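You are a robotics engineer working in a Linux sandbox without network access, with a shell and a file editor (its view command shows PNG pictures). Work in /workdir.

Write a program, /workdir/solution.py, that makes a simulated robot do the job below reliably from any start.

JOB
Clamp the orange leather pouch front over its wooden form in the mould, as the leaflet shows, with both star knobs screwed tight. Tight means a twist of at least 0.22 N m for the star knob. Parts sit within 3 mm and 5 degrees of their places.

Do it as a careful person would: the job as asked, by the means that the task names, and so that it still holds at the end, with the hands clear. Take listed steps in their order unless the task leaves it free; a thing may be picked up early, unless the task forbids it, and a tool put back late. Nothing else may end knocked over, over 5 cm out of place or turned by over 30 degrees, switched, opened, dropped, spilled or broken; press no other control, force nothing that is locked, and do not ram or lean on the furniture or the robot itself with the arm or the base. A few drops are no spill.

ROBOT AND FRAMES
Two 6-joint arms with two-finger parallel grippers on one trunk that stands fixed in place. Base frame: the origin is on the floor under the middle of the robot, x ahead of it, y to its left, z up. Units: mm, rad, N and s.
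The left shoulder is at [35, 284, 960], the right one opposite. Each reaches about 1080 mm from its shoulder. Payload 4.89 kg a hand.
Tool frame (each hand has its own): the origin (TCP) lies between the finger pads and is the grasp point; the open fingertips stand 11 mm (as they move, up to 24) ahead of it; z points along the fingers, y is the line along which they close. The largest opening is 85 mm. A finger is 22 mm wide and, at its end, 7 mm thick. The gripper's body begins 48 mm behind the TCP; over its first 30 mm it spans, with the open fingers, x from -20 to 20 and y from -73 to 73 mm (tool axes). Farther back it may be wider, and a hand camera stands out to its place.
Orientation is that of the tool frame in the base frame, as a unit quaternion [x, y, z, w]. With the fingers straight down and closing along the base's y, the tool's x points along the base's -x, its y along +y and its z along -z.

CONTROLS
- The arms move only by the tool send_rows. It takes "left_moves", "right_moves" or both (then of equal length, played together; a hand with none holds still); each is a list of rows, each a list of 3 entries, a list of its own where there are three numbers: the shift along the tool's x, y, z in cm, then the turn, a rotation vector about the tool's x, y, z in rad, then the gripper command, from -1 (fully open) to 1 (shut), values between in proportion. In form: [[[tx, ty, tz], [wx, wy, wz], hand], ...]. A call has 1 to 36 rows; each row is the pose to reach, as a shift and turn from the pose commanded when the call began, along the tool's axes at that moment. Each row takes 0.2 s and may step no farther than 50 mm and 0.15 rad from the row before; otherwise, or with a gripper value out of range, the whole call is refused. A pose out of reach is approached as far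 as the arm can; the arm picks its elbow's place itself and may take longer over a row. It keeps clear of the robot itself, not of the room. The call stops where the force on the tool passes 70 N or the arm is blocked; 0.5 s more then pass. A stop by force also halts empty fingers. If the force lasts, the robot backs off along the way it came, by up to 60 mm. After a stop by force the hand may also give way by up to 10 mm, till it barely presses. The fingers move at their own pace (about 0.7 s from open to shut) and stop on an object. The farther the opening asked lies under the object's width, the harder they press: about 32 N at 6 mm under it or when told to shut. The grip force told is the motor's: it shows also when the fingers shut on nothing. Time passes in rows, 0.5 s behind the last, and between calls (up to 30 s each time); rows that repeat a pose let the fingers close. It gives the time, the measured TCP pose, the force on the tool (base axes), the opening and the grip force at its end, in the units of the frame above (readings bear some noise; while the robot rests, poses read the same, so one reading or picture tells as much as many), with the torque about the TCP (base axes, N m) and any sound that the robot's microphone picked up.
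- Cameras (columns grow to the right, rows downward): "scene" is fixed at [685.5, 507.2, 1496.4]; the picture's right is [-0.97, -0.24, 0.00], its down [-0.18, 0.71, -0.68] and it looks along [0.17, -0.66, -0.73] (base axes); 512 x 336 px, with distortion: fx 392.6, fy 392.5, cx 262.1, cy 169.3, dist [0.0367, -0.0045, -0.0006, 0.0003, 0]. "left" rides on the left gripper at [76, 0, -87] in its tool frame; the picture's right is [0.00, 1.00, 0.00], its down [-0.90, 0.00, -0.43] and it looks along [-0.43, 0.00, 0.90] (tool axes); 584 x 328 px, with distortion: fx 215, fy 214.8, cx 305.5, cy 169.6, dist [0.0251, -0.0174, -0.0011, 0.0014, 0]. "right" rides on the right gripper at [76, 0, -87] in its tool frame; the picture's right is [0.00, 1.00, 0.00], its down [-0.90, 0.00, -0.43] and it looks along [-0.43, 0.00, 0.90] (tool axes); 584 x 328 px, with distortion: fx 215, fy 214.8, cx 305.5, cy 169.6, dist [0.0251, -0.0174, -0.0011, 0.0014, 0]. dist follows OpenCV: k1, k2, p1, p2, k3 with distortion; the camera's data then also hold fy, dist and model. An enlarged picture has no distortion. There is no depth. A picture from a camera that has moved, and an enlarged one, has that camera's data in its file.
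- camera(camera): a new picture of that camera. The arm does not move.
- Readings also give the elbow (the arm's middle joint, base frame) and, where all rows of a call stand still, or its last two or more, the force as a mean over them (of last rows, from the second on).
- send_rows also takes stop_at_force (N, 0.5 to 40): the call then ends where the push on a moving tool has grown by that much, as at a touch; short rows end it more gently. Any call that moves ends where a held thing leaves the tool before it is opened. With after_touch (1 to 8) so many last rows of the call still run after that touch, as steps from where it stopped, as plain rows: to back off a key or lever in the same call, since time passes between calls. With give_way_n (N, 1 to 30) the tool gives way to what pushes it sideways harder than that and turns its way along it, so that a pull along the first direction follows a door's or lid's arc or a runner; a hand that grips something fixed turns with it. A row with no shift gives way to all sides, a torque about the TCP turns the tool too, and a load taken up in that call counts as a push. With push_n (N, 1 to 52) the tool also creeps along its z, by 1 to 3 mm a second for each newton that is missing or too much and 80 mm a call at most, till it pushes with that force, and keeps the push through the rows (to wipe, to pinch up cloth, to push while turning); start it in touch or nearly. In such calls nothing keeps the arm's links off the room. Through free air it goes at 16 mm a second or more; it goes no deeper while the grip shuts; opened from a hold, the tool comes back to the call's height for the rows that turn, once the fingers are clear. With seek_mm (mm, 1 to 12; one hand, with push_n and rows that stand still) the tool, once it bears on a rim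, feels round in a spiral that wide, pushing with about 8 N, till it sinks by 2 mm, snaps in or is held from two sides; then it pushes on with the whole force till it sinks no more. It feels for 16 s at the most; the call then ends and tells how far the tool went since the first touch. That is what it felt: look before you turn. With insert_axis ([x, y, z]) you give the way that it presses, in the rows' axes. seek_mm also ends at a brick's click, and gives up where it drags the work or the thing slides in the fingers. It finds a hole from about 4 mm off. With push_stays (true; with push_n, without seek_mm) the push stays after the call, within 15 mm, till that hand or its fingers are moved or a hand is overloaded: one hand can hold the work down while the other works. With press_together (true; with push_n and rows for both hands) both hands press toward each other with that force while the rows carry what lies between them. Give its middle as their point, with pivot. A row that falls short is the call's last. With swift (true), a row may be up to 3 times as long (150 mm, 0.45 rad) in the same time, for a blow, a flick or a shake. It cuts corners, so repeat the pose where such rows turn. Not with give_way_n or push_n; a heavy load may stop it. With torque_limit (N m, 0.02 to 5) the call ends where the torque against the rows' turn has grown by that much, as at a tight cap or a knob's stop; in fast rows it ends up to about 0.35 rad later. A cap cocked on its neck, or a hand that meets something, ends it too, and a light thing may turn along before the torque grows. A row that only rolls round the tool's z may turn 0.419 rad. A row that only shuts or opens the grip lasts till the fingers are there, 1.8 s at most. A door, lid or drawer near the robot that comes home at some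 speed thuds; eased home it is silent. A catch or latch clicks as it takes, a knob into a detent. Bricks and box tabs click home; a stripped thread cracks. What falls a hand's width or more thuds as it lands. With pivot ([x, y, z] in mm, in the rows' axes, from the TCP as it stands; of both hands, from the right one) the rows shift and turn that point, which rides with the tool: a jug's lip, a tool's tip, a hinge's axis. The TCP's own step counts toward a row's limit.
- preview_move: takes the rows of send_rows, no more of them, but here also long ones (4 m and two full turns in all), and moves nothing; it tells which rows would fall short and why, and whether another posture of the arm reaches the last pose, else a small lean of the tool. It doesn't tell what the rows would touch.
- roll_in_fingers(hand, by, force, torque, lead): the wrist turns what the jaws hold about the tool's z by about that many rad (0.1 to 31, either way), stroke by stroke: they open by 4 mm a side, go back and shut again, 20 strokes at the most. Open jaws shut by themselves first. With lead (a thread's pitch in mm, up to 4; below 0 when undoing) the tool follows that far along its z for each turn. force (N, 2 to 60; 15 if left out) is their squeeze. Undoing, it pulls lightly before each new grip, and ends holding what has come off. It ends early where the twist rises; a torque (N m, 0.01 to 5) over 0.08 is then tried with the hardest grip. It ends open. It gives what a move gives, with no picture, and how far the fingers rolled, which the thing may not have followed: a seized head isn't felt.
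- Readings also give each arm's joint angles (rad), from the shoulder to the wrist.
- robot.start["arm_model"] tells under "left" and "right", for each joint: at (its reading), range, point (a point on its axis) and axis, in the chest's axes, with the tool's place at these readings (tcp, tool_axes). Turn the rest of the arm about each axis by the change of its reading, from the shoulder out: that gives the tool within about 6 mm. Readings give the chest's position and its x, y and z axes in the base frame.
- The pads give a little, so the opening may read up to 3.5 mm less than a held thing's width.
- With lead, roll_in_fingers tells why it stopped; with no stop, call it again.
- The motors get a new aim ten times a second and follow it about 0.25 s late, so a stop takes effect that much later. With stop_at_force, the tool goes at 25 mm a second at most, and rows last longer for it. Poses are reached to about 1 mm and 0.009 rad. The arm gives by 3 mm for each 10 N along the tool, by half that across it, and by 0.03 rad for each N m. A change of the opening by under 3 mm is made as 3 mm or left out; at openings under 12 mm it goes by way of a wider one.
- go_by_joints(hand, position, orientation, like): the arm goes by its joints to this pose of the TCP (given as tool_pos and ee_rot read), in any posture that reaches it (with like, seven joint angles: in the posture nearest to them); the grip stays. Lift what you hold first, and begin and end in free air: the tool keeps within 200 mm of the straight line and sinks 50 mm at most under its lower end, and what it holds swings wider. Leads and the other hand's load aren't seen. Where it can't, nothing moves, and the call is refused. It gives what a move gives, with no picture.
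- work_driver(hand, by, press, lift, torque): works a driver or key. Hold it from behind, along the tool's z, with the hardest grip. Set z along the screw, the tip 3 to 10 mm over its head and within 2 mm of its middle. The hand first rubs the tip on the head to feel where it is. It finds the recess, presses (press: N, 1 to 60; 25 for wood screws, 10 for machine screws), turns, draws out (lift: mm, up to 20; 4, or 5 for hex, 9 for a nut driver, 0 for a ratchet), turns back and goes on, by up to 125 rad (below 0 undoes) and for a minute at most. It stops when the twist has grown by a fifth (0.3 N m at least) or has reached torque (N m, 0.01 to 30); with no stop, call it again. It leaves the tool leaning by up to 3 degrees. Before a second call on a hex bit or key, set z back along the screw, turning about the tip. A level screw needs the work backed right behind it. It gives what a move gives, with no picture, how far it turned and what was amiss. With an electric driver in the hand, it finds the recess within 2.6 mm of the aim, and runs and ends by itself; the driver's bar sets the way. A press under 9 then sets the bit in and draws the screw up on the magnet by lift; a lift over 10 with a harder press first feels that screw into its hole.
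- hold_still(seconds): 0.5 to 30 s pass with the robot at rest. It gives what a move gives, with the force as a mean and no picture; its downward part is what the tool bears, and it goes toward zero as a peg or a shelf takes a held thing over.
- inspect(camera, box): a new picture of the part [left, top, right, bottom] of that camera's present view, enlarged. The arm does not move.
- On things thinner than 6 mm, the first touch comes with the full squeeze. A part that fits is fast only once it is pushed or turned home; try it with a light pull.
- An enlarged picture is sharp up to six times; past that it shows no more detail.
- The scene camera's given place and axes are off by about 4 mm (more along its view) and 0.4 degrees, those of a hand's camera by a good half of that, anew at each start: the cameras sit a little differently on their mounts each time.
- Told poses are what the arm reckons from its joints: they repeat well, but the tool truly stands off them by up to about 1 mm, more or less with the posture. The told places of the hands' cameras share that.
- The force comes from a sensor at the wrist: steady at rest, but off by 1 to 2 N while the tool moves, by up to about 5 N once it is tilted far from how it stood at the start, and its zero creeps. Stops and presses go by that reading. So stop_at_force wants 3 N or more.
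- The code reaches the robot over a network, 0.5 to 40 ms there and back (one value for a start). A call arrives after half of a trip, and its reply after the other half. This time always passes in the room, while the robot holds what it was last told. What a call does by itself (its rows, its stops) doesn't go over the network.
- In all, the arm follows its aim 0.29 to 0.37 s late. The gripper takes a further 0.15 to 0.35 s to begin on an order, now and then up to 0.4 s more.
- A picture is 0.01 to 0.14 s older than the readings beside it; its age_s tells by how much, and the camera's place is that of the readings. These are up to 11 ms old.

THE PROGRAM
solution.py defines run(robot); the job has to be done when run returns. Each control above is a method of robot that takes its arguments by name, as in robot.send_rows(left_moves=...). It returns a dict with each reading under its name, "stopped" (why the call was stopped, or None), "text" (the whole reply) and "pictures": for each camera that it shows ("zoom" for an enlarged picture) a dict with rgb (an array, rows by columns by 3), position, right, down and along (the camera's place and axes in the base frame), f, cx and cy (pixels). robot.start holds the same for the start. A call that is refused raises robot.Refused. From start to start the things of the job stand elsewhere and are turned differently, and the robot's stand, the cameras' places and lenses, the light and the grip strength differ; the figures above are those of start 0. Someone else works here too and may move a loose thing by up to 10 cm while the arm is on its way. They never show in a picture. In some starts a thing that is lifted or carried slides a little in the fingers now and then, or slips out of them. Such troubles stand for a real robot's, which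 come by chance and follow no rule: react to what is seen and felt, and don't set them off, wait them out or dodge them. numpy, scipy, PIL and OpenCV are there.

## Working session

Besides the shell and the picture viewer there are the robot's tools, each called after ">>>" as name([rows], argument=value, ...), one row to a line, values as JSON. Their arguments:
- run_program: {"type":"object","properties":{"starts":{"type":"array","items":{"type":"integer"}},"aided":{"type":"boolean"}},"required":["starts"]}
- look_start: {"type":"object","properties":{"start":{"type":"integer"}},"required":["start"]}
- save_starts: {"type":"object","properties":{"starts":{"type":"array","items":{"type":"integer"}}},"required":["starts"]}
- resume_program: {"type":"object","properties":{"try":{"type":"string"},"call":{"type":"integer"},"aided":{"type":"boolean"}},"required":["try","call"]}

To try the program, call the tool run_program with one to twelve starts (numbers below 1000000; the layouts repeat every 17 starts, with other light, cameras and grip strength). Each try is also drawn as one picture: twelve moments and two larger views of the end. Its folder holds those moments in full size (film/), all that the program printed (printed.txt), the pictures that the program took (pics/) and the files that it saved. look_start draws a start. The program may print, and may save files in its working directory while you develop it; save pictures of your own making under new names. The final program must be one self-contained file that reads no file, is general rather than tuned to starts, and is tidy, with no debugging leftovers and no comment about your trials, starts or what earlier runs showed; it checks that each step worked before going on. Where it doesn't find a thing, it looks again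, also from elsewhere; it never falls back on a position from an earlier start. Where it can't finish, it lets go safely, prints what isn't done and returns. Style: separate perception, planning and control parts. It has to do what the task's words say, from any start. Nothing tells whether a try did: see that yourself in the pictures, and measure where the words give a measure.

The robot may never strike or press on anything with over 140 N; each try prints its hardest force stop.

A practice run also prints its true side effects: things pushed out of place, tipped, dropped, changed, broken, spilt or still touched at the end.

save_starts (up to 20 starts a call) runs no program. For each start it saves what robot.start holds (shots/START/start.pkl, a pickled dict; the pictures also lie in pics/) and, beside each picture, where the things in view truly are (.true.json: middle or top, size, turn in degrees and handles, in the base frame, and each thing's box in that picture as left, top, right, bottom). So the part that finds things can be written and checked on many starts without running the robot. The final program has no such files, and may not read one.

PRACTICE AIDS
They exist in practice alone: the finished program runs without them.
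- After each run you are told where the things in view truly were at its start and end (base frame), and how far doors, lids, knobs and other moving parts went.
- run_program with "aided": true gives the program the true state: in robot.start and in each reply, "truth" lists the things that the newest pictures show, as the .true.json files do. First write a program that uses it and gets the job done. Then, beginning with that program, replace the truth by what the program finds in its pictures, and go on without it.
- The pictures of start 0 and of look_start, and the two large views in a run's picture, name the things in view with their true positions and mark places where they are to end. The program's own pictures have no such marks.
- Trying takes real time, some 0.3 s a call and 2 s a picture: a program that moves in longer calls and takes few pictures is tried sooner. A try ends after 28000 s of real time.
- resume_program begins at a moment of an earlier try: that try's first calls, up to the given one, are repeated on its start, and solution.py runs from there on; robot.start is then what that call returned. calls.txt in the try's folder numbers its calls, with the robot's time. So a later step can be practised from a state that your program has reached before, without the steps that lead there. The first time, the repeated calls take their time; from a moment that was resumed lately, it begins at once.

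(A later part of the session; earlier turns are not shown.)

```bash
cd /workdir && cat src/5_job.py
```

```text
# ======================================================================================
# What lies where
# ======================================================================================

PART_COUNTS = {FRAME: 1, POUCH: 1, FORM: 1, KNOB: 2}
TRAVEL_HEIGHT = 115.0  # of the TCP over the mat while the hand is empty
CARRY_MARGIN = 16.0    # how far a carried part passes over the highest thing on the mat


@dataclass(eq=False)
class Thing:
    part: Part
    pose: np.ndarray


class Scene:
    """What has been seen of the mat, the mould and the parts."""

    def __init__(self):
        self.mat_z = self.mat = self.bare = self.base = None
        self.loose = []    # things that lie about
        self.mounted = []  # parts that sit in the mould, from the bottom up
        self.knobs = {}    # for each stud with a knob on it, the knob's pose on the base

    def unmounted(self):
        return [part for part in SEATS if part not in self.mounted]

    def missing(self, part):
        in_mould = len(self.knobs) if part is KNOB else self.mounted.count(part)
        return PART_COUNTS[part] - in_mould - sum(thing.part is part for thing in self.loose)

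    def is_complete(self):
        return not any(self.missing(part) for part in PART_COUNTS)

    def things(self, base, without=None):
        """All that is on the base or lies about, as (part, pose) pairs, with the base at this pose."""
        on_base = [*((STUD, stud) for stud in STUDS), *((part, SEATS[part]) for part in self.mounted),
                   *((KNOB, pose) for pose in self.knobs.values())]
        loose = [(thing.part, thing.pose) for thing in self.loose if thing is not without]
        return [(part, base @ pose) for part, pose in on_base] + loose

    def obstacles(self, without):
        (x, y), heading = far_edge(self.mat)
        return [(LEAFLET, level(x, y, self.mat_z, heading)), (BASE, self.base), *self.things(self.base, without)]

    def carry_z(self, without=None):
        return CARRY_MARGIN + max(height_range(*thing)[1] for thing in self.things(self.base, without))

    def travel_z(self):
        return max(self.mat_z + TRAVEL_HEIGHT, self.carry_z() + 25)

    def is_known(self, part, pose):
        middle = apply(pose, part.middle)
        return any(other is part and np.linalg.norm(apply(there, part.middle) - middle) < 20
                   for other, there in self.things(self.base))

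    def is_on_mould(self, thing):
        return lies_on_base(thing.part, thing.pose, self.base)

    def record(self, part, pose):
        """Note a part that has been seen: on a stud, in its seat or loose."""
        on_base = inverse(self.base) @ pose
        studs = [k for k, stud in enumerate(STUDS) if sits_on_stud(on_base, stud)]
        if part is KNOB and FRAME in self.mounted and studs:
            self.knobs[studs[0]] = levelled(on_base)
        elif part in self.unmounted()[:1] and sits_in_seat(part, pose, self.base):
            self.mounted.append(part)
        else:
            self.loose.append(Thing(part, pose))

    def locate_mould(self, view, guesses, span=6.0):
        """Measure the mould near one of the guesses; tells whether that worked.

        Once the frame hides the base, the mould is known by the frame.
        """
        framed = FRAME in self.mounted
        part, seat, freedom = (FRAME, SEATS[FRAME], LYING_ANYHOW) if framed else (BASE, shift(), LYING_FLAT)
        for reach in (span, 2.5):
            covers = upper_solids(self.things(guesses[0]), guesses[0] @ seat, part)
            hidden = view.gripper | view.mask(covers, margin=reach / 2 + 0.5)
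            fit = best_fit(view, part, [guess @ seat for guess in guesses], freedom, hidden, reach)
            guesses = [fit.pose @ inverse(seat)]
        x, y, z = guesses[0][:3, 3]
        if not is_convincing(view, part, fit, hidden) or (self.base is not None and abs(z - self.mat_z) > 8):
            return False
        if not framed:
            self.mat_z = z
        self.base = level(x, y, self.mat_z, yaw_of(fit.pose))
        return True


# ======================================================================================
# The job
# ======================================================================================

HOVER_HEIGHT = 54.0    # of a part's underside over the mat before it goes into the mould
THREAD_HEIGHT = 39.5   # of a knob's underside over the mat: below this it is on the thread,
CLAMP_HEIGHT = 36.5    # below this it can bear on the frame,
SNUG_HEIGHT = 34.6     # and here it is just short of pressing on it
TIGHTENING_TORQUE = 0.4
MAX_SETBACKS = 30


@dataclass
class Load:
    """A part in a hand."""

    arm: Arm
    part: Part
    width: float
    held: np.ndarray    # its pose in the tool frame
    origin: np.ndarray  # where it lay

    @property
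    def pose(self):
        return self.arm.pose @ self.held


class Job:
    """Takes the leaflet's steps in their order, and each afresh where it goes wrong."""

    def __init__(self, robot):
        self.mishaps = (Setback, robot.Refused)
        self.arms = {side: Arm(robot, side) for side in OTHER_SIDE}
        self.scene = Scene()
        self.load = None
        self.tried = Counter()  # how often each way of handling a part has been tried in the present step
        # One knob tightened alone would rock the frame up at its other end: (stud, whether to tighten).
        self.screwing = [(0, False), (1, True), (0, True), (1, True)]

    # ---- getting about ----

    def rise(self, arm):
        if self.scene.base is not None:
            arm.rise_to(self.scene.travel_z())

    def travel(self, arm, goal):
        self.rise(arm)
        arm.open_wide()
        arm.move(arm.reach.nearest(goal), speed=220.0, turn_speed=0.65)

    def go_over(self, arm, tool, extra_height=0.0):
        behind = tool @ shift(z=-50)
        self.travel(arm, raised(behind, max(self.scene.travel_z() + extra_height - behind[2, 3], 0.0)))

    def park(self, arm):
        goal = station(arm.side, *PARKING)
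        if distance(arm.aim, goal) > 10:
            self.travel(arm, goal)

    def take_arm(self, side):
        self.park(self.arms[OTHER_SIDE[side]])
        return self.arms[side]

    # ---- looking ----

    def survey(self):
        """Look over the mat from one vantage after another till the mould and all parts are found."""
        scene, mould_found = self.scene, False
        scene.loose = []
        for vantage in VANTAGES:
            for arm in sorted(self.arms.values(), key=lambda arm: abs(arm.aim[1, 3])):
                self.travel(arm, station(arm.side, *vantage))
                arm.calibrate()
            views = {arm: arm.picture() for arm in self.arms.values()}
            if scene.base is None:
                scene.mat_z = find_mat_height(*views.values())
                scene.mat = mat_outline(bare_mat(views.values(), scene.mat_z))
            if scene.mat is not None and not mould_found:
                mould_found = any(self.find_mould(arm, view) for arm, view in views.items())
            if scene.base is not None:
                scene.bare = bare_mat(views.values(), scene.mat_z)
                for part in filter(scene.missing, PART_COUNTS):
                    self.find_part(views, part)
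                if scene.is_complete() and (mould_found or any(map(scene.is_on_mould, scene.loose))):
                    return
        if scene.base is None:
            raise Setback("the mould base is not to be seen")

    def find_part(self, views, part):
        """Search the views for the missing parts of one kind."""
        scene = self.scene
        sightings = [(100 * rank + flat_distance(guess, arm.pose), arm, guess) for arm, view in views.items()
                     for rank, guess in enumerate(spot(view, part, scene.mat_z, scene.mat)[:6])]
        for _, arm, guess in sorted(sightings, key=lambda sighting: sighting[0]):
            if scene.missing(part) and not scene.is_known(part, guess):
                pose = measure_lying(arm.picture_of(part, guess), part, guess, scene.mat_z)
                if pose is not None and not scene.is_known(part, pose):
                    scene.record(part, pose)

    def find_mould(self, arm, view):
        """Search the view for the mould; tells whether it was found."""
        scene = self.scene
        part, seat, ignore = BASE, shift(), (WOOD, LEATHER)
        if FRAME in scene.mounted:
            part, seat, ignore = FRAME, SEATS[FRAME], (DARK,)
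        for guess in spot(view, part, scene.mat_z + seat[2, 3], scene.mat, ignore)[:3]:
            guesses = turned_variants(BASE, guess @ inverse(seat))
            if scene.base is not None:
                guesses = [min(guesses, key=lambda pose: angle_between(pose, scene.base))]
            if scene.locate_mould(arm.picture_of(BASE, guesses[0]), guesses, span=9):
                return True
        return False

    def look_at_mould(self, arm, tool):
        """Measure the mould afresh from over this tool pose, and make sure of the part on top."""
        scene, before = self.scene, self.scene.base
        self.go_over(arm, tool, extra_height=20)
        view = arm.picture_of(BASE, before)
        found = scene.locate_mould(view, [before] if scene.mounted else turned_variants(BASE, before))
        if not found and not self.find_mould(arm, arm.picture()):
            self.survey()
        if not found or angle_between(scene.base, before) > 0.1:
            raise Setback("the mould is no longer where it was")
        if scene.mounted and FRAME not in scene.mounted:
            self.confirm_seat(view, scene.mounted.pop())

    def confirm_seat(self, view, part):
        scene = self.scene
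        pose = measure_lying(view, part, scene.base @ SEATS[part], scene.mat_z)
        if pose is not None:
            scene.record(part, pose)
        if part not in scene.mounted:
            raise Setback(f"the {part.name} does not sit in its place")

    def look_at_thing(self, arm, thing):
        """Measure a loose thing afresh, and search round about if it has gone from its place."""
        part, before = thing.part, thing.pose
        pose = measure_lying(arm.picture_of(part, before), part, before, self.scene.mat_z)
        if pose is None:
            self.scene.loose.remove(thing)
            self.find_part({arm: arm.picture()}, part)
            raise Setback(f"the {part.name} is no longer where it was")
        thing.pose = nearest_alike(part, pose, before)
        if distance(thing.pose, before) > 12 or angle_between(thing.pose, before) > 0.15:
            raise Setback(f"the {part.name} lies otherwise than it did")

    def see_in_hand(self, arm, part, expected):
        held = measure_held(arm.picture_of(part, arm.pose @ expected), part, expected)
        if held is None:
            raise Setback(f"the {part.name} is not to be seen in the fingers")
        return held

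    # ---- carrying ----

    def choose(self, part, seats):
        """A loose part of this kind and its next transfer. What lies on the mould is put aside first."""
        scene, plans = self.scene, []
        things = [thing for thing in scene.loose if thing.part is part]
        if not things:
            raise Setback(f"the {part.name} is not to be seen")
        reaches = {side: arm.reach for side, arm in self.arms.items()}
        in_the_way = list(filter(scene.is_on_mould, things))
        for thing in in_the_way or things:
            planner = Planner(reaches, scene.obstacles(thing), scene.bare, scene.mat_z, scene.carry_z(thing), self.tried)
            if transfer := planner.next_transfer(part, thing.pose, seats, least_stops=1 if in_the_way else 0):
                plans.append((thing, transfer))
        if not plans:
            scene.loose = [thing for thing in scene.loose if thing.part is not part]
            raise Setback(f"the {part.name} is out of reach")
        return min(plans, key=lambda plan: (not plan[1].into_mould, plan[1].cost))

    def reach_round(self, arm, part, tool, width):
        """Bring the open fingers down round a part that has just been measured."""
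        arm.set_opening(width + JAW_MARGIN)
        arm.move(raised(tool, 32), speed=80.0)
        if arm.feel_towards(tool, force=8):
            if distance(arm.pose, tool) > 4:
                raise Setback(f"the fingers met something on the way down to the {part.name}")
            arm.move(raised(arm.aim, 1.5))

    def pick_up(self, arm, thing, grip):
        part = thing.part
        self.go_over(arm, thing.pose @ grip.pose)
        self.look_at_thing(arm, thing)
        self.reach_round(arm, part, thing.pose @ grip.pose, grip.width)
        pose = arm.pose @ self.see_in_hand(arm, part, inverse(arm.pose) @ thing.pose)
        error = (pose @ grip.pose)[:3, 3] - arm.pose[:3, 3]
        if np.linalg.norm(error) > 9:
            raise Setback(f"the {part.name} is not between the fingers")
        if np.linalg.norm(error) > 2.5:
            arm.feel_towards(shift(*error) @ arm.aim, force=8)
        arm.set_opening(0)
        if not arm.holds(grip.width):
            raise Setback(f"the fingers did not get hold of the {part.name}")
        self.scene.loose.remove(thing)
        self.load = Load(arm, part, grip.width, inverse(arm.pose) @ pose, pose)
        if self.scene.is_on_mould(thing) and arm.feel_towards(raised(arm.aim, 30), force=9):
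            self.set_down()
            raise Setback(f"the {part.name} is caught on the mould")
        self.lift()
        self.check_load()

    def check_load(self):
        load = self.load
        if not load.arm.holds(load.width):
            raise Setback(f"the {load.part.name} slipped in the fingers")
        load.held = self.see_in_hand(load.arm, load.part, load.held)

    def lift(self):
        load = self.load
        load.arm.rise_to(load.arm.aim[2, 3] + self.scene.carry_z() - height_range(load.part, load.pose)[0])

    def carry_over(self, goal):
        """Carry the load till it hangs over goal, clear of all that lies about."""
        load = self.load
        self.lift()
        load.arm.move(load.arm.reach.nearest(resting(load.part, goal, self.scene.carry_z()) @ inverse(load.held)))

    def let_go(self, margin=JAW_MARGIN):
        arm, self.load = self.load.arm, None
        arm.set_opening(arm.opening + margin + 1)

    def set_down(self):
        """Lower the load straight down till it bears on something, and let go of it."""
        load = self.load
        height = height_range(load.part, load.pose)[0] - self.scene.mat_z
        load.arm.feel_towards(raised(load.arm.aim, -height - MAT_THICKNESS - 6), force=5)
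        self.scene.loose.append(Thing(load.part, load.pose))
        self.let_go()
        self.rise(load.arm)

    def fetch(self, part, seats):
        """Pick a part up for one of the seats, after any stops on the mat that it needs; gives that seat."""
        scene = self.scene
        for _ in range(5):
            thing, transfer = self.choose(part, [scene.base @ seat for seat in seats])
            arm, grip = self.take_arm(transfer.side), transfer.grip
            self.tried[arm.side, grip] += 1
            if transfer.into_mould:
                seat = inverse(scene.base) @ transfer.goal
                self.look_at_mould(arm, transfer.goal @ grip.pose)
                self.pick_up(arm, thing, grip)
                return seat
            self.pick_up(arm, thing, grip)
            self.carry_over(transfer.goal)
            self.check_load()
            self.carry_over(transfer.goal)
            self.set_down()
        raise Setback(f"the {part.name} comes no nearer to the mould")

    # ---- assembling ----

    def lower_into_mould(self, seat, home, deep_enough):
        """Lower the load onto its seat till its underside is at height home or it bears on something.

        It has found its way in once it is below deep_enough; both heights count from the mat.
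        """
        load, arm = self.load, self.load.arm

        def tool_at(height):
            return raised(self.scene.base @ seat, height - seat[2, 3]) @ inverse(load.held)

        def is_in():
            return load.pose[2, 3] - self.scene.mat_z <= deep_enough

        for _ in range(2):
            arm.move(tool_at(HOVER_HEIGHT + 4), speed=60.0)
            self.check_load()
            arm.move(tool_at(HOVER_HEIGHT - 2), speed=60.0)
            arm.feel_towards(tool_at(home), force=6)
            if not is_in():
                arm.seek_down(force=10, radius=4)
            if is_in():
                return
            arm.rise_to(tool_at(HOVER_HEIGHT + 4)[2, 3])
        raise Setback(f"the {load.part.name} did not go in")

    def put_in(self, part):
        seat = self.fetch(part, [SEATS[part]])
        arm = self.load.arm
        self.carry_over(self.scene.base @ seat)
        if part is FRAME:
            # The inner finger has no room beside the pouch, so the frame slides down its studs by itself.
            self.lower_into_mould(seat, home=STUD_TOP - 5, deep_enough=STUD_TOP - 2.5)
            self.let_go(margin=6)
        else:
            self.lower_into_mould(seat, home=BASE_TOP - 3, deep_enough=BASE_TOP + 2.5)
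            self.let_go()
        return arm

    def press_frame_home(self, thing):
        """Push a frame that has jammed on its studs down at its higher end, a finger on each side of the pouch."""
        opening, scene = 70.0, self.scene
        tips = levelled(thing.pose @ shift(60 * np.sign(thing.pose[2, 0]), 0, FRAME.size[2]))
        tools = [tips @ flip @ POINTING_DOWN @ shift(z=-tip_reach(opening)) for flip in (shift(), HALF_TURN)]
        arm = min(self.arms.values(), key=lambda arm: arm.reach.posture(tools[0]).stretch)
        tool = min(tools, key=lambda tool: abs(arm.reach.posture(tool).roll))
        self.go_over(self.take_arm(arm.side), tool)
        self.look_at_thing(arm, thing)
        arm.set_opening(opening)
        arm.move(raised(tool, 15), speed=80.0)
        arm.feel_towards(raised(tool, scene.mat_z + FRAME_SEAT - tips[2, 3]), force=20)
        scene.loose.remove(thing)
        return arm

    def mount(self, part):
        scene = self.scene
        jammed = [thing for thing in scene.loose
                  if thing.part is part is FRAME and sits_in_seat(part, thing.pose, scene.base, play=25)]
        if jammed and self.tried["press"] < 3:
            self.tried["press"] += 1
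            arm = self.press_frame_home(jammed[0])
        else:
            arm = self.put_in(part)
        self.go_over(arm, arm.aim, extra_height=20)
        self.confirm_seat(arm.picture_of(part, scene.base @ SEATS[part]), part)

    def aim_at_stud(self, seat):
        """The knob's seat, set right by where its stud stands; the frame has some play on the studs."""
        load, arm, base = self.load, self.load.arm, self.scene.base
        aside = shift(*(-19 * (base @ seat @ inverse(load.held))[:3, 0]))
        self.carry_over(aside @ base @ seat)
        arm.move(aside @ raised(base @ seat, HOVER_HEIGHT + 2 - seat[2, 3]) @ inverse(load.held), speed=60.0)
        guess = base @ shift(*seat[:2, 3])
        stud = measure_stud(arm.picture_of(STUD, guess, margin=8.0), guess, placed(KNOB, load.pose))
        if stud is None:
            raise Setback("the stud is not where it should be")
        return shift(*(inverse(guess) @ stud)[:2, 3]) @ seat

    def set_knob(self, stud):
        seat = self.fetch(KNOB, [STUDS[stud] @ level(0, 0, KNOB_SEAT, k * math.pi / 6) for k in range(12)])
        self.lower_into_mould(self.aim_at_stud(seat), home=KNOB_SEAT, deep_enough=STUD_TOP - 3)
        self.scene.knobs[stud] = levelled(inverse(self.scene.base) @ self.load.pose)
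        self.let_go()

    def go_to_knob(self, stud):
        """Have a hand stand open round the knob on this stud; gives its arm."""
        scene = self.scene
        tools = {arm: knob_grasp(scene.base @ scene.knobs[stud], arm.aim) for arm in self.arms.values()}
        for arm, tool in tools.items():
            if distance(arm.aim, tool) < 20:
                return arm
        arm = self.take_arm(min(tools, key=lambda arm: arm.reach.posture(tools[arm]).stretch).side)
        self.look_at_mould(arm, tools[arm])
        guess = scene.base @ scene.knobs.pop(stud)
        pose = measure_lying(arm.picture_of(KNOB, guess), KNOB, guess, scene.mat_z)
        if pose is not None:
            scene.record(KNOB, pose)
        if stud not in scene.knobs:
            raise Setback("the star knob is not on its stud")
        self.reach_round(arm, KNOB, knob_grasp(scene.base @ scene.knobs[stud], arm.aim), KNOB.grip_width)
        return arm

    def centre_on_knob(self, arm, stud):
        """Bring the open hand in line with the knob between its fingers; gives the knob's height."""
        scene = self.scene
        expected = scene.base @ scene.knobs[stud]
        held = measure_turned_knob(arm.picture_of(KNOB, expected), inverse(arm.pose) @ expected)
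        if held is None:
            raise Setback("the star knob is not to be seen in the fingers")
        pose = levelled(arm.pose @ held @ shift(z=KNOB_HEAD)) @ shift(z=-KNOB_HEAD)
        scene.knobs[stud] = inverse(scene.base) @ pose
        goal = knob_grasp(pose, arm.aim)
        if flat_distance(arm.pose, goal) > 0.9 or distance(arm.pose, goal) > 2 or angle_between(arm.pose, goal) > 0.025:
            arm.move(goal, speed=60.0)
        return pose[2, 3] - scene.mat_z

    def screw_knob(self, stud, tighten):
        """Run a knob down its stud till it is snug, or screw it tight."""
        scene, arm = self.scene, self.go_to_knob(stud)
        height, tight = self.centre_on_knob(arm, stud), False
        for _ in range(6):
            if height < CLAMP_HEIGHT if tight else (not tighten and height < SNUG_HEIGHT + 1):
                self.screwing.pop(0)
                return
            if tight:
                arm.screw(-math.tau, TIGHTENING_TORQUE)
                raise Setback("the star knob jams before it is down")
            to_go = math.inf if tighten else height - SNUG_HEIGHT
            tight = arm.screw(min(to_go / THREAD_PITCH * math.tau, 31.0), TIGHTENING_TORQUE)
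            before, height = height, self.centre_on_knob(arm, stud)
            if not tight and height > max(THREAD_HEIGHT, before - 1):
                scene.loose.append(Thing(KNOB, scene.base @ scene.knobs.pop(stud)))
                raise Setback("the star knob does not take its thread")
        raise Setback("the star knob does not get tight")

    # ---- the whole ----

    def next_step(self):
        if self.scene.unmounted():
            return partial(self.mount, self.scene.unmounted()[0])
        if not self.screwing:
            return None
        stud, tighten = self.screwing[0]
        return partial(self.screw_knob, stud, tighten) if stud in self.scene.knobs else partial(self.set_knob, stud)

    def clear_hands(self):
        """Leave both hands open, empty and clear of the work; a part in a hand goes back to where it lay."""
        if load := self.load:
            load.arm.set_opening(0)
            if load.arm.grips_something():
                with contextlib.suppress(*self.mishaps):
                    self.carry_over(load.origin)
            if load.arm.grips_something():
                self.set_down()
            self.load = None
        for arm in self.arms.values():
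            if arm.jaws > 0.99:
                arm.set_opening(arm.opening + 10)
            self.rise(arm)

    def carry_out(self):
        for _ in range(MAX_SETBACKS):
            try:
                self.clear_hands()
                if not self.scene.is_complete():
                    self.survey()
                while step := self.next_step():
                    step()
                    self.tried.clear()
                return
            except self.mishaps as setback:
                print(f"Setback: {setback}.")

    def withdraw(self):
        for step in (self.clear_hands, *(partial(self.park, arm) for arm in self.arms.values())):
            with contextlib.suppress(*self.mishaps):
                step()

    def undone(self):
        loose_knobs = len({stud for stud, _ in self.screwing})
        return ([f"the {part.name} is not in the mould" for part in self.scene.unmounted()]
                + [f"{loose_knobs} of the 2 star knobs not screwed tight"] * bool(loose_knobs))


def run(robot):
    job = Job(robot)
    job.carry_out()
    job.withdraw()
    if job.undone():
        print(f"Not done: {'; '.join(job.undone())}.")
    else:
        print("Done: the pouch front is clamped over its form and both star knobs are tight.")
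```

```bash
cd /workdir && sed -n 376,412p src/1_parts.py && cat src/2_perception.py
```

```text
def is_toppled(part, pose):
    return part is KNOB and tilt_of(pose) > 0.5


def footprint(part, pose):
    return cv2.convexHull(apply(pose, part.corners)[:, :2].astype(np.float32))


def lies_on_base(part, pose, base):
    overlap, _ = cv2.intersectConvexConvex(footprint(part, pose), footprint(BASE, base))
    return overlap > 300


def sits_in_seat(part, pose, base, play=3.0):
    """Whether the part is in line with its seat, and at most play mm over or under it."""
    off = inverse(base @ SEATS[part]) @ pose
    heights = apply(off, block((-0.5, 0.5), (-0.5, 0.5), (0,)) * part.size)[:, 2]
    return np.linalg.norm(off[:2, 3]) < 4.5 and abs(yaw_of(off)) < 0.05 and np.abs(heights).max() < play


def sits_on_stud(pose, stud):
    off = inverse(stud) @ pose
    return np.linalg.norm(off[:2, 3]) < 4 and KNOB_SEAT - 3 < off[2, 3] < STUD_TOP - 3 and tilt_of(off) < 0.15


def upper_solids(things, pose, part):
    """The pieces of things, (part, pose) pairs, as far as they stand above the top of the part at pose."""
    top = height_range(part, pose)[1]
    solids = [solid for other, there in things if other is not part for solid in placed(other, there)]
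    return [np.c_[solid[:, :2], np.maximum(solid[:, 2], top)] for solid in solids if solid[:, 2].max() > top + 1]


def nearest_alike(part, pose, reference):
    """Of the poses in which the part looks as it does at pose, the one nearest to the reference."""
    alike = [pose @ turn(z=k * math.tau / part.symmetry) for k in range(part.symmetry)]
    return min(alike, key=lambda other: angle_between(other, reference))

# ======================================================================================
# Perception
# ======================================================================================

MAP_CELL = 2.5
WORK_AREA = (400.0, -700.0, 1150.0, 700.0)  # x and y, from and to, of what the arms can work on

# How far a pose may stray from its guess: along and about the part's x, y and z.
LYING_FLAT = (10, 10, 10, 0.002, 0.002, 0.2)
LYING_ANYHOW = (10, 10, 10, 0.2, 0.2, 0.2)
ON_KNOWN_LEVEL = (10, 10, 0.15, 0.002, 0.002, 0.3)
SLIDING = (10, 10, 0.001, 1e-5, 1e-5, 1e-5)
IN_FINGERS = (5, 4, 5, 0.06, 0.1, 0.15)
ON_STUD = (3, 3, 5, 0.005, 0.005, 0.3)
CAMERA_MOUNT = (4, 4, 4, 0.003, 0.003, 0.005)


def camera_pose(picture):
    axes = np.column_stack([picture["right"], picture["down"], picture["along"]])
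    return make_pose(picture["position"], Rotation.from_matrix(axes).as_matrix())


class View:
    """An undistorted picture of a hand camera, with where the camera and the tool stood."""

    def __init__(self, picture, camera, tool, opening):
        self.image = picture["rgb"].astype(np.float32)
        self.shape = self.image.shape[:2]
        self.focal = picture["f"]
        self.centre = np.array([picture["cx"], picture["cy"]]) - 0.5
        self.camera, self.tool = camera, tool
        self.eye = camera[:3, 3]
        self.gripper = self.mask([apply(tool, solid) for solid in finger_solids(opening)], margin=1.5)

    def project(self, points):
        local = (points - self.eye) @ self.camera[:3, :3]
        return self.centre + self.focal * local[..., :2] / np.maximum(local[..., 2:], 1.0)

    def scale_at(self, point):
        """Pixels to the mm at a point."""
        return self.focal / max((point - self.eye) @ self.camera[:3, 2], 1.0)

    def along_sight(self, pose, height, pivot):
        """The pose lifted by height, its point pivot staying on its line of sight."""
        sight = apply(pose, pivot) - self.eye
        return shift(*(sight * height / sight[2])) @ pose

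    def point_at(self, pixel, z):
        """The point at height z that a pixel shows."""
        sight = self.camera[:3, :3] @ np.r_[(pixel - self.centre) / self.focal, 1.0]
        return self.eye + sight * (z - self.eye[2]) / sight[2]

    def mask(self, solids, margin=0.0):
        """The pixels that convex solids cover, with a margin in mm."""
        mask = np.zeros(self.shape, np.uint8)
        for solid in solids:
            outline = cv2.convexHull(np.clip(self.project(solid), -4000, 4000).round().astype(np.int32))
            cv2.fillConvexPoly(mask, outline, 1)
            if margin:
                width = min(2 * margin * self.scale_at(solid.mean(0)), 60)
                cv2.polylines(mask, [outline], True, 1, max(1, round(width)))
        return mask.astype(bool)

    @cached_property
    def colours(self):
        """The material that each pixel shows. The green mat sets white balance and exposure."""
        logs = np.log(cv2.GaussianBlur(self.image, (0, 0), 0.8) + 4)
        red, blue, bright = logs[..., 0] - logs[..., 1], logs[..., 2] - logs[..., 1], logs[..., 1]
        green = (red < -0.1) & (red + blue < -0.35) & (bright > 3.6) & ~self.gripper
        if green.mean() > 0.03:
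            red = red - np.median(red[green]) - 0.37
            blue = blue - np.median(blue[green]) - 0.2
            bright = bright - np.percentile(bright[green], 60)
        else:
            bright = bright - math.log(90)
        return np.select(
            [self.gripper,
             (red < -0.15) & (red + blue < -0.3) & (bright > -1.1),
             red > 0.48,
             (red > 0.06) & ((blue < -0.42) | ((blue < -0.2) & (bright > 0.15))),
             (red < 0.2) & (bright < -0.3),
             (np.abs(red) < 0.16) & (blue > -0.2)],
            [HIDDEN, MAT, LEATHER, WOOD, DARK, METAL], OTHER).astype(np.uint8)

    def colour_map(self, area, z, cell=MAP_CELL):
        """The materials seen on the level plane at height z; rows run along y, columns along x."""
        xs, ys = np.meshgrid(np.arange(area[0], area[2], cell), np.arange(area[1], area[3], cell))
        pixels = self.project(np.dstack([xs, ys, np.full_like(xs, z)])).astype(np.float32)
        return cv2.remap(self.colours, pixels, None, cv2.INTER_NEAREST, borderValue=HIDDEN)


def find_mat_height(left, right):
    """The height at which two views agree best on what is mat and what is not."""
    def agreement(z):
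        maps = [view.colour_map(WORK_AREA, z, cell=6.0) for view in (left, right)]
        seen = (maps[0] != HIDDEN) & (maps[1] != HIDDEN)
        a, b = ((colours == MAT) & seen for colours in maps)
        return (a & b).sum() / ((a | b).sum() + 50)

    lowest_eye = min(left.eye[2], right.eye[2])
    return max(np.arange(lowest_eye - 650, lowest_eye - 200, 4.0), key=agreement)


def bare_mat(views, z):
    """Map of the work area: where the mat lies bare in the views."""
    maps = np.array([view.colour_map(WORK_AREA, z) for view in views])
    bare = (maps == MAT).any(0) & ((maps == MAT) | (maps == HIDDEN)).all(0)
    count, patches, stats, _ = cv2.connectedComponentsWithStats(bare.astype(np.uint8), connectivity=4)
    areas = stats[1:, cv2.CC_STAT_AREA]
    return np.isin(patches, 1 + np.flatnonzero(areas > 0.2 * areas.max())) if count > 1 else bare


def mat_outline(bare):
    """Corners of the mat, or None where too little of it shows."""
    cells = np.argwhere(bare)[:, ::-1] * MAP_CELL + WORK_AREA[:2]
    return cv2.boxPoints(cv2.minAreaRect(cells.astype(np.float32))) if len(cells) > 4000 else None


def far_edge(outline):
    """The middle and the outward heading of the mat's edge that is farthest from the robot."""
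    middles = (outline + np.roll(outline, 1, axis=0)) / 2
    middle = middles[middles[:, 0].argmax()]
    outward = middle - outline.mean(0)
    return middle, math.atan2(outward[1], outward[0])


def footprint_filter(part, yaw):
    """A kernel that rewards the part's colour on its footprint and punishes it just outside."""
    half = math.ceil((np.linalg.norm(part.size[:2]) / 2 + 16) / MAP_CELL)
    inside = np.zeros((2 * half + 1,) * 2, np.uint8)
    for solid in placed(part, turn(z=yaw)):
        cv2.fillConvexPoly(inside, cv2.convexHull((solid[:, :2] / MAP_CELL + half).round().astype(np.int32)), 1)
    away = cv2.distanceTransform(1 - inside, cv2.DIST_L2, 3) * MAP_CELL
    border = np.where(away < 16, np.minimum(away, 8), 0)
    return (inside / inside.sum() - border / border.sum()).astype(np.float32)


def spot(view, part, z, outline, ignore=()):
    """Rough level poses of what looks like the part: those on the mat, likeliest first, then those beside it.

    Which end is which stays open. z is the height that the part is taken to stand on, and
    pixels of the colours in ignore count neither for nor against it.
    """
    area = (*(outline.min(0) - 150), *(outline.max(0) + 150))
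    colours = view.colour_map(area, z + 0.6 * part.size[2])
    evidence = np.where(np.isin(colours, (HIDDEN, *ignore)), 0.3, colours == part.colour).astype(np.float32)
    yaws = np.arange(36 if part.symmetry == 1 else 1) * math.pi / 36
    scores = np.array([cv2.filter2D(evidence, -1, footprint_filter(part, yaw)) for yaw in yaws])
    best, on_mat, beside = scores.max(0), [], []
    for _ in range(12):
        row, column = np.unravel_index(best.argmax(), best.shape)
        if best[row, column] < 0.33:
            break
        x, y = area[0] + column * MAP_CELL, area[1] + row * MAP_CELL
        inside = cv2.pointPolygonTest(outline, (float(x), float(y)), True)
        if inside > -110:
            (on_mat if inside > -30 else beside).append(level(x, y, z, yaws[scores[:, row, column].argmax()]))
        cv2.circle(best, (int(column), int(row)), round(0.4 * part.size[0] / MAP_CELL) + 4, 0, -1)
    return on_mat + beside


def find_edges(view, colour, pixels, normals, printed, span):
    """How far along its normal an edge lies from each pixel, and how strong that edge is.

    Edges that have the given colour on one of their sides are preferred.
    """
    step = 0.5 if span < 5 else 1.0
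    arm = round(2 / step)
    count = math.ceil(span / step) + 1
    offsets = np.arange(-count - arm, count + arm + 1) * step
    line = pixels[:, None] + offsets[:, None] * normals[:, None]
    sideways = (normals[:, ::-1] * (1, -1))[:, None]
    profiles = sum(cv2.remap(view.image, (line + k * sideways).astype(np.float32), None, cv2.INTER_CUBIC,
                             borderMode=cv2.BORDER_REPLICATE) for k in (-1.2, 0, 1.2)) / 3

    def at(k):
        return profiles[:, arm + k:profiles.shape[1] - arm + k]

    rise = np.linalg.norm(at(arm) + at(arm // 2) - at(-arm) - at(-arm // 2), axis=2) / 2
    strengths = np.where(printed[:, None], 2 * (np.minimum(at(arm), at(-arm)) - at(0)).mean(2), rise)
    before, here, after = strengths[:, :-2], strengths[:, 1:-1], strengths[:, 2:]
    offsets = offsets[arm + 1:-arm - 1]
    own = cv2.remap(view.colours, line.astype(np.float32), None, cv2.INTER_NEAREST) == colour
    preference = np.where(own[:, 1:-2 * arm - 1] | own[:, 2 * arm + 1:-1], 1.0, 0.35)
    peaks = np.where((here >= before) & (here > after), np.maximum(here, 0), 0)
    scores = np.sqrt(peaks) * preference * np.exp(-0.5 * (offsets / span) ** 2)
    pick = np.arange(len(pixels)), scores.argmax(1)
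    bend = np.minimum(before[pick] - 2 * here[pick] + after[pick], -1e-6)
    return offsets[pick[1]] + step * np.clip((before[pick] - after[pick]) / (2 * bend), -1, 1), peaks[pick]


@dataclass
class Fit:
    pose: np.ndarray
    support: float  # share of the part's edges in view that the picture confirms
    in_view: float  # share of the part's edges that are in view


def edges_in_view(view, part, pose, hidden):
    """The part's edge points that the view can show, with their pixels and normals there."""
    seen = [rim.seen_from(apply(inverse(pose), view.eye)) for rim in part.rims]
    points, tangents = (np.vstack(arrays) for arrays in zip(*seen))
    printed = np.concatenate([np.full(len(p), rim.printed) for rim, (p, _) in zip(part.rims, seen)])
    pixels = view.project(apply(pose, points))
    along = unit(view.project(apply(pose, points + 0.1 * tangents)) - pixels)
    shown = ((pixels > 3) & (pixels < np.array(view.shape[::-1]) - 4)).all(1)
    shown[shown] = ~hidden[tuple(pixels[shown].round().astype(int).T[::-1])]
    return points[shown], pixels[shown], along[shown, ::-1] * (1, -1), printed[shown], shown.mean()


def fit_edges(view, part, guess, freedom, hidden, span=6.0):
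    """Move the part from its guessed pose until its edges lie on those of the picture.

    Edges are sought up to span mm away at first, then ever nearer.
    """
    pose, weak = guess, 10.0
    scale = view.scale_at(apply(guess, part.middle))
    stiffness = 1 / np.square(freedom)
    for reach in [s for s in (9, 9, 6, 6, 4, 2.5, 1.5, 1, 0.7) if s <= span]:
        reach = max(reach * scale, 1.5)
        points, pixels, normals, printed, _ = edges_in_view(view, part, pose, hidden)
        if len(points) < 12:
            return Fit(pose, 0.0, 0.0)
        offsets, strengths = find_edges(view, part.colour, pixels, normals, printed, reach)
        local = apply(inverse(view.camera) @ pose, points)
        pull = np.c_[normals, -(normals * local[:, :2]).sum(1) / local[:, 2]] * view.focal / local[:, 2:]
        pull = pull @ view.camera[:3, :3].T @ pose[:3, :3]
        slopes = np.c_[pull, np.cross(points, pull)]
        strayed = inverse(guess) @ pose
        strayed = np.r_[strayed[:3, 3], rotation_of(strayed)]
        change, tolerance = np.zeros(6), max(reach / 4, 0.5)
        for width in (3 * tolerance, 1.5 * tolerance, tolerance, tolerance):
            weights = (strengths > weak) / (1 + ((offsets - slopes @ change) / width) ** 2) ** 2
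            weighted = slopes.T * weights / (2 * tolerance) ** 2
            change = np.linalg.solve(weighted @ slopes + np.diag(stiffness), weighted @ offsets - stiffness * strayed)
        pose = pose @ shift(*change[:3]) @ turn(*change[3:])
    points, pixels, normals, printed, in_view = edges_in_view(view, part, pose, hidden)
    if len(points) < 12:
        return Fit(pose, 0.0, 0.0)
    tolerance = max(0.5 * scale, 1.0)
    offsets, strengths = find_edges(view, part.colour, pixels, normals, printed, 1.5 * tolerance)
    return Fit(pose, float(np.mean((np.abs(offsets) < tolerance) & (strengths > weak))), in_view)


def best_fit(view, part, guesses, freedom, hidden, span=6.0, enough=2.0):
    """The best supported fit from several guesses; the first that is good enough ends the search."""
    best = Fit(np.eye(4), -1.0, 0.0)
    for guess in guesses:
        fit = fit_edges(view, part, guess, freedom, hidden, span)
        if fit.support > best.support:
            best = fit
        if best.support >= enough:
            break
    return best


def colour_share(view, part, pose, hidden):
    """How much of the part's outline in the picture has the part's colour."""
    covered = view.mask(placed(part, pose)) & ~hidden
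    return float((view.colours[covered] == part.colour).mean()) if covered.any() else 0.0


def is_convincing(view, part, fit, hidden, support=0.7):
    return fit.support >= support and fit.in_view >= 0.25 and colour_share(view, part, fit.pose, hidden) > 0.45


def turned_variants(part, pose):
    """The poses that a rough sighting cannot tell apart."""
    if part.symmetry == 1:
        return [pose, pose @ HALF_TURN]
    return [pose @ turn(z=k * math.tau / part.symmetry / 3) for k in range(3)]


def slab_guesses(view, part, guess, mat_z):
    """Poses to try for a flat part near guess: lying level, and propped up on something."""
    variants = turned_variants(part, guess)
    lifts = [mat_z + height - guess[2, 3] for height in (0, 10, BASE_TOP, KNOB_SEAT, STUD_TOP)]
    leans = [turn(), *(turn(x=a) for a in (0.25, -0.25)), *(turn(y=a) for a in (0.2, -0.2))]
    return variants, [view.along_sight(pose, lift, part.middle) @ lean
                      for lean in leans for lift in lifts for pose in variants]


def dark_patch(view, point):
    """The middle pixel of the dark patch that shows most near a point, or None."""
    near = view.mask([point + block((-12, 12), (-12, 12), (0,))])
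    kernel = np.ones((2 * round(view.scale_at(point)) + 1,) * 2, np.uint8)
    _, patches = cv2.connectedComponents(cv2.morphologyEx((view.colours == DARK).astype(np.uint8), cv2.MORPH_OPEN, kernel))
    counts = np.bincount(patches[near], minlength=2)[1:]
    if counts.max() <= 0.15 * near.sum():
        return None
    moments = cv2.moments(cv2.convexHull(cv2.findNonZero((patches == 1 + counts.argmax()).astype(np.uint8))))
    return np.array([moments["m10"], moments["m01"]]) / max(moments["m00"], 1.0)


def knob_guesses(view, guess, mat_z):
    """Poses to try for a knob near guess: upright on a known level, and anyhow."""
    pixel = dark_patch(view, apply(guess, (0, 0, KNOB_HEAD)))
    if pixel is None:
        return [], []

    def at_patch(pose, floor):
        head = apply(resting(KNOB, pose, floor), (0, 0, KNOB_HEAD))
        return shift(*view.point_at(pixel, head[2])) @ pose @ shift(z=-KNOB_HEAD)

    on_mat = guess[2, 3] < mat_z + 8 or is_toppled(KNOB, guess)
    upright = turned_variants(KNOB, turn(z=yaw_of(guess)))
    standing = [] if on_mat else turned_variants(KNOB, levelled(guess))
    standing += [at_patch(pose, mat_z) for pose in upright]
    if on_mat:
        standing += [shift(*guess[:2, 3], mat_z) @ pose for pose in upright]
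    rests = [*upright, *(pose @ POINTING_DOWN for pose in upright),
             *(turn(z=k * math.pi / 6) @ turn(y=tilt) @ turn(z=spin)
               for tilt in (0.92, math.pi / 2, 0.35) for k in range(12) for spin in (0, math.pi / 6))]
    anyhow = [at_patch(pose, mat_z + floor) for floor in (0, KNOB_SEAT) for pose in rests]
    return standing, turned_variants(KNOB, guess) + anyhow


def measure_lying(view, part, guess, mat_z):
    """The pose of a part that lies near guess, level, propped up on something or toppled; else None."""
    hidden = view.gripper
    if part is KNOB:
        (level_guesses, others), freedom, sure = knob_guesses(view, guess, mat_z), ON_KNOWN_LEVEL, 0.88
    else:
        (level_guesses, others), freedom, sure = slab_guesses(view, part, guess, mat_z), LYING_FLAT, 0.8
    fit = best_fit(view, part, level_guesses, freedom, hidden, span=9, enough=0.97)
    if fit.support < sure:
        other = best_fit(view, part, others, LYING_ANYHOW, hidden, span=9, enough=sure + 0.07)
        if other.support > fit.support + 0.05:
            fit = best_fit(view, part, turned_variants(part, other.pose), LYING_ANYHOW, hidden)
    elif part is not KNOB:
        fit = fit_edges(view, part, fit.pose, LYING_ANYHOW, hidden, span=1.5)
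    pose = levelled(fit.pose) if tilt_of(fit.pose) < 0.025 else fit.pose
    height = height_range(part, pose)[0] - mat_z
    if not is_convincing(view, part, fit, hidden, 0.7) or not -MAT_THICKNESS - 8 < height < 90:
        return None
    # A small thing's distance is uncertain; a toppled knob that seems to be near the mat lies on it.
    return view.along_sight(pose, -height, part.middle) if is_toppled(part, pose) and abs(height) < 7 else pose


def measure_stud(view, guess, covers):
    """The pose of the stud that stands within a few mm of guess, in a mounted frame; else None."""
    hidden = view.gripper | view.mask(covers, margin=0.7)
    guesses = [guess @ shift(x, y) for x, y in itertools.product((0, 2.5, -2.5), repeat=2)]
    fit = best_fit(view, STUD, guesses, SLIDING, hidden, span=2.5, enough=0.97)
    top = view.mask([apply(fit.pose, extruded(circle_outline(0, 6), [(0, STUD_TOP)]))])
    if fit.support > 0.75 and fit.in_view > 0.6 and top.any() and (view.colours[top] != WOOD).mean() > 0.7:
        return fit.pose
    return None


def measure_held(view, part, expected):
    """The pose in the tool frame of the part in the fingers, which may have slid or turned; else None."""
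    pads = shift(z=14)
    spun = [expected] if part is not KNOB else turned_variants(KNOB, expected)

    def slid(alongs, downs, pitches):
        return [view.tool @ shift(x, 0, z) @ pads @ turn(y=pitch) @ inverse(pads) @ pose
                for pitch, x, z, pose in itertools.product(pitches, alongs, downs, spun)]

    fit = best_fit(view, part, slid((0, 5, -5), (0, 4, 8, 12), (0,)), IN_FINGERS, view.gripper, span=4, enough=0.96)
    if fit.support < 0.85:
        guesses = [fit.pose, *slid((0, 7, -7, 15, -15), (0, 6, 12), (0, 0.15, -0.15, 0.35, -0.35))]
        fit = best_fit(view, part, guesses, IN_FINGERS, view.gripper, span=4, enough=0.9)
    if not is_convincing(view, part, fit, view.gripper, 0.65):
        return None
    return nearest_alike(part, inverse(view.tool) @ fit.pose, expected)


def measure_turned_knob(view, expected):
    """The pose in the tool frame of a knob between the fingers that has been turned on its stud; else None."""
    guesses = [view.tool @ pose @ shift(z=-sunk) for sunk in (1.5, 5) for pose in turned_variants(KNOB, expected)]
    fit = best_fit(view, KNOB, guesses, ON_STUD, view.gripper, span=4, enough=0.97)
    return inverse(view.tool) @ fit.pose if is_convincing(view, KNOB, fit, view.gripper, 0.6) else None


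def measure_mount(view):
    """Where the camera truly sits in the tool frame, from the open finger pads; else None."""
    offsets = sorted(itertools.product((0, 3, -3, 6, -6), repeat=3), key=np.linalg.norm)[:60]
    nothing = np.zeros(view.shape, bool)
    fit = best_fit(view, OPEN_PADS, [view.tool @ shift(*offset) for offset in offsets], CAMERA_MOUNT, nothing,
                   span=2.5, enough=0.95)
    return inverse(fit.pose) @ view.camera if fit.support > 0.75 else None
```

```bash
cd /workdir && mkdir -p keep/src_016 && cp src/* keep/src_016/ && cat dev/harness.py dev/exp_drops.py dev/exp_fast.py dev/ed.py dev/calls.py
```

```text
# ------------------------------ development harness (not part of the final program) ------------------------------
import pickle as _pk, time as _tm, traceback as _tb
_LOG = []
_STATE = {'clock': 0.0, 'n': 0}
def _ps(p):
    if p is None: return 'None'
    return '(%.1f %.1f %.1f yaw %.1f tilt %.1f)' % (*p[:3, 3], np.degrees(yaw_of(p)), np.degrees(tilt_of(p)))
def _say(*a):
    _print('[%3d %6.1f]' % (_STATE['n'], _STATE['clock']), *a, file=_FILE, flush=True)
_FILE = open('log.txt', 'w'); _print = print
def print(*a, **k):
    _say(*a); _print('[%d]' % _STATE['n'], *a)
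def _pack(r):
    r = dict(r)
    if r.get('pictures'):
        r['pictures'] = {k: dict(v, rgb=cv2.imencode('.png', np.ascontiguousarray(v['rgb']))[1]) for k, v in r['pictures'].items()}
    return r
class _Rec:
    def __init__(s, robot):
        s._r = robot; s.start = robot.start; s.Refused = robot.Refused
        _LOG.append(('start', {}, _pack(robot.start)))
    def __getattr__(s, name):
        f = getattr(s._r, name)
        def g(**kw):
            try:
                r = f(**kw)
            except s.Refused as e:
                _LOG.append((name, kw, str(e))); _say('REFUSED', name, e); raise
            _LOG.append((name, kw, _pack(r)))
            _STATE['n'] += 1; _STATE['clock'] = r.get('clock', _STATE['clock'])
            extra = [l for l in r['text'].split('\n') if l.strip() and not l.startswith(('left_', 'right_', 'chest', 'clock')) and 'joints allow' not in l]
            if name not in ('inspect', 'camera') and (r['stopped'] or extra):
                side = kw.get('hand') or ('left' if 'left_moves' in kw else 'right')
                _say('   ~', name, side, r[side + '_tool_pos'], 'F', r[side + '_ft_force'], 'T', r[side + '_wrist_torque'], 'gap', r[side + '_finger_gap'], [e.replace('the force on the tool changed by as much as was asked', 'TOUCH').split('; the commanded')[0][:110] for e in extra] or r['stopped'])
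            return r
        return g
def _wrap(owner, name, show):
    f = owner[name] if isinstance(owner, dict) else getattr(owner, name)
    def g(*a, **k):
        r = f(*a, **k)
        t = show(r, *a, **k)
        if t: _say(t)
        return r
    if isinstance(owner, dict): owner[name] = g
    else: setattr(owner, name, g)
_VIEWS = []
def _keep(tag, view, things):
    _VIEWS.append((tag, _STATE['n'], view.camera, view.tool, [(p.name, q) for p, q in things]))
def _ml(r, view, part, guess, *a, **k):
    _keep('lying', view, [(part, guess), (part, r)])
    return '  lying %s guess %s -> %s' % (part.name, _ps(guess), _ps(r))
def _mh(r, view, part, expected, *a, **k):
    _keep('held', view, [(part, view.tool @ expected), (part, None if r is None else view.tool @ r)])
    if r is None: return '  held %s None' % part.name
    d = inverse(expected) @ r
    return '  held %s tool-in-part %s change %s rot %s' % (part.name, inverse(r)[:3, 3].round(1), d[:3, 3].round(1), np.degrees(rotation_of(d)).round(1))
def _lm(r, job, view, guesses, *a, **k):
    _keep('mould', view, [(BASE, guesses[0]), (BASE, job.base if r else None)])
    return '  mould %s %s' % (r, _ps(job.base))
def _ms(r, view, guess, *a, **k):
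    _keep('stud', view, [(STUD, guess), (STUD, r)])
    return '  stud %s -> %s' % (_ps(guess), _ps(r))
_G = globals()
_wrap(_G, 'measure_lying', _ml); _wrap(_G, 'measure_held', _mh); _wrap(_G, 'measure_stud', _ms)
_wrap(_G, 'measure_mount', lambda r, v: '  mount %s' % (None if r is None else r[:3, 3].round(1)))
_wrap(_G, 'find_mat_height', lambda r, *a: '  mat height %.1f' % r)
_wrap(Scene, 'locate_mould', _lm)
def _mk(r, view, expected):
    _keep('knob', view, [(KNOB, view.tool @ expected), (KNOB, None if r is None else view.tool @ r)])
    return '  knob %s in tool %s' % (_ps(None if r is None else view.tool @ r), None if r is None else r[:3, 3].round(1))
_wrap(_G, 'measure_turned_knob', _mk)
_wrap(Job, 'choose', lambda r, job, part, *a, **k: 'PLAN %s %s into_mould=%s cost %.2f grasp %s lean %.2f goal %s' % (part.name, r[1].side, r[1].into_mould, r[1].cost, r[1].grip.pose[:3, 3].round(0), math.pi - tilt_of(r[0].pose @ r[1].grip.pose), _ps(r[1].goal)))
def _ft(r, arm, goal, *a, **k):
    job = _STATE['job']
    if job.load:
        return '  felt %s: part in base frame %s F %s' % (r, _ps(inverse(job.scene.base) @ job.load.pose), arm.force)
_wrap(Arm, 'feel_towards', _ft)
_wrap(Arm, 'seek_down', lambda r, arm, *a, **k: _ft('seek', arm, None))
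_wrap(Job, '__init__', lambda r, job, *a: _STATE.update(job=job))
MAX_SETBACKS = 10
_run = run
def run(robot):
    t = _tm.process_time()
    try:
        _run(_Rec(robot))
    except Exception:
        _tb.print_exc(file=__import__('sys').stdout)
    _say('END cpu %.1f' % (_tm.process_time() - t))
    _pk.dump({'log': _LOG, 'views': _VIEWS}, open('rec.pkl', 'wb'))

SNUG_HEIGHT = 45.0
MAX_SETBACKS = 16
_init = Job.__init__
def _fast(self, robot):
    _init(self, robot); self.screwing = [(0, False), (1, False)]
    self.rng = np.random.default_rng(int(abs(self.arms['left'].pose[:3, 3].sum()) * 10) + SEED)
    self.faults = {FORM: 1, POUCH: 1, FRAME: 1, KNOB: 1}
SEED = 1
Job.__init__ = _fast
_fetch = Job.fetch
def _faulty_fetch(self, part, seats):
    seat = _fetch(self, part, seats)
    if self.faults[part] and (part is not KNOB or self.rng.random() < 0.6):
        self.faults[part] -= 1
        rng, load = self.rng, self.load
        goal = self.scene.base @ seat
        if rng.random() < 0.5:
            self.carry_over(goal)
            off = level(*rng.normal(0, 1.5, 2), 0, rng.normal(0, 0.01))
            load.arm.move(raised(goal @ off, HOVER_HEIGHT + 4 - seat[2, 3]) @ inverse(load.held)); kind = 'hover'
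        else:
            start = load.arm.aim
            pose_at, _ = load.arm.reach.path(start, resting(part, goal, self.scene.carry_z()) @ inverse(load.held))
            share = rng.uniform(0.55, 0.97)
            load.arm.move(pose_at(share)); kind = 'way %.2f' % share
        print('FAULT', part.name, kind, _ps(inverse(self.scene.base) @ load.pose))
        load.arm.set_opening(load.width + 8); load.arm.set_opening(0)
        raise Setback('dropped on purpose')
    return seat
Job.fetch = _faulty_fetch
def _rec(r, sc, part, pose):
    if lies_on_base(part, pose, sc.base) and any(t.pose is pose for t in sc.loose): print('   on mould:', part.name, _ps(inverse(sc.base) @ pose))
_wrap(Scene, 'record', _rec)
_wrap(Job, 'press_frame_home', lambda *a: print('PRESSED'))

SNUG_HEIGHT = 45.0
_init = Job.__init__
def _fast(self, robot):
    _init(self, robot); self.screwing = [(0, False), (1, False)]
Job.__init__ = _fast
MAX_SETBACKS = 9
P1,P2,P3,P4,P5=[f'/workdir/src/{n}.py' for n in('1_parts','2_perception','3_planning','4_control','5_job')]
H='/workdir/dev/harness.py'
def sub(p,a,b,c=1):
    s=open(p).read(); assert a in s,(p,a); open(p,'w').write(s.replace(a,b) if c==0 else s.replace(a,b,c))
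def cut(p,a,b,new):
    s=open(p).read(); i=s.index(a); j=s.index(b,i) if b else len(s); open(p,'w').write(s[:i]+new+s[j:])
from rec import *
R,calls=loadrec(sys.argv[1])
for n in range(int(sys.argv[2]),int(sys.argv[3])+1):
    name,kw,r=calls[n]
    if name in('inspect','camera'): print(n,name,kw); continue
    side=kw.get('hand') or ('left' if 'left_moves' in kw else 'right')
    rows=kw.get(side+'_moves')
    P=make_pose(r[side+'_tool_pos'],Rotation.from_quat(r[side+'_ee_rot']).as_matrix())
    print(n,r['clock'],name,side,{k:v for k,v in kw.items() if 'moves' not in k},rows and (len(rows),(np.array(rows[-1][0])*10).round(2).tolist(),np.round(rows[-1][1],4).tolist(),round(rows[-1][2],2)),r[side+'_tool_pos'],P[:2,2].round(4),'yaw %.2f'%np.degrees(yaw_of(P)),'F',r[side+'_ft_force'],'T',r[side+'_wrist_torque'],'gap',r[side+'_finger_gap'],'q6',r[side+'_joint angles'][6])
```

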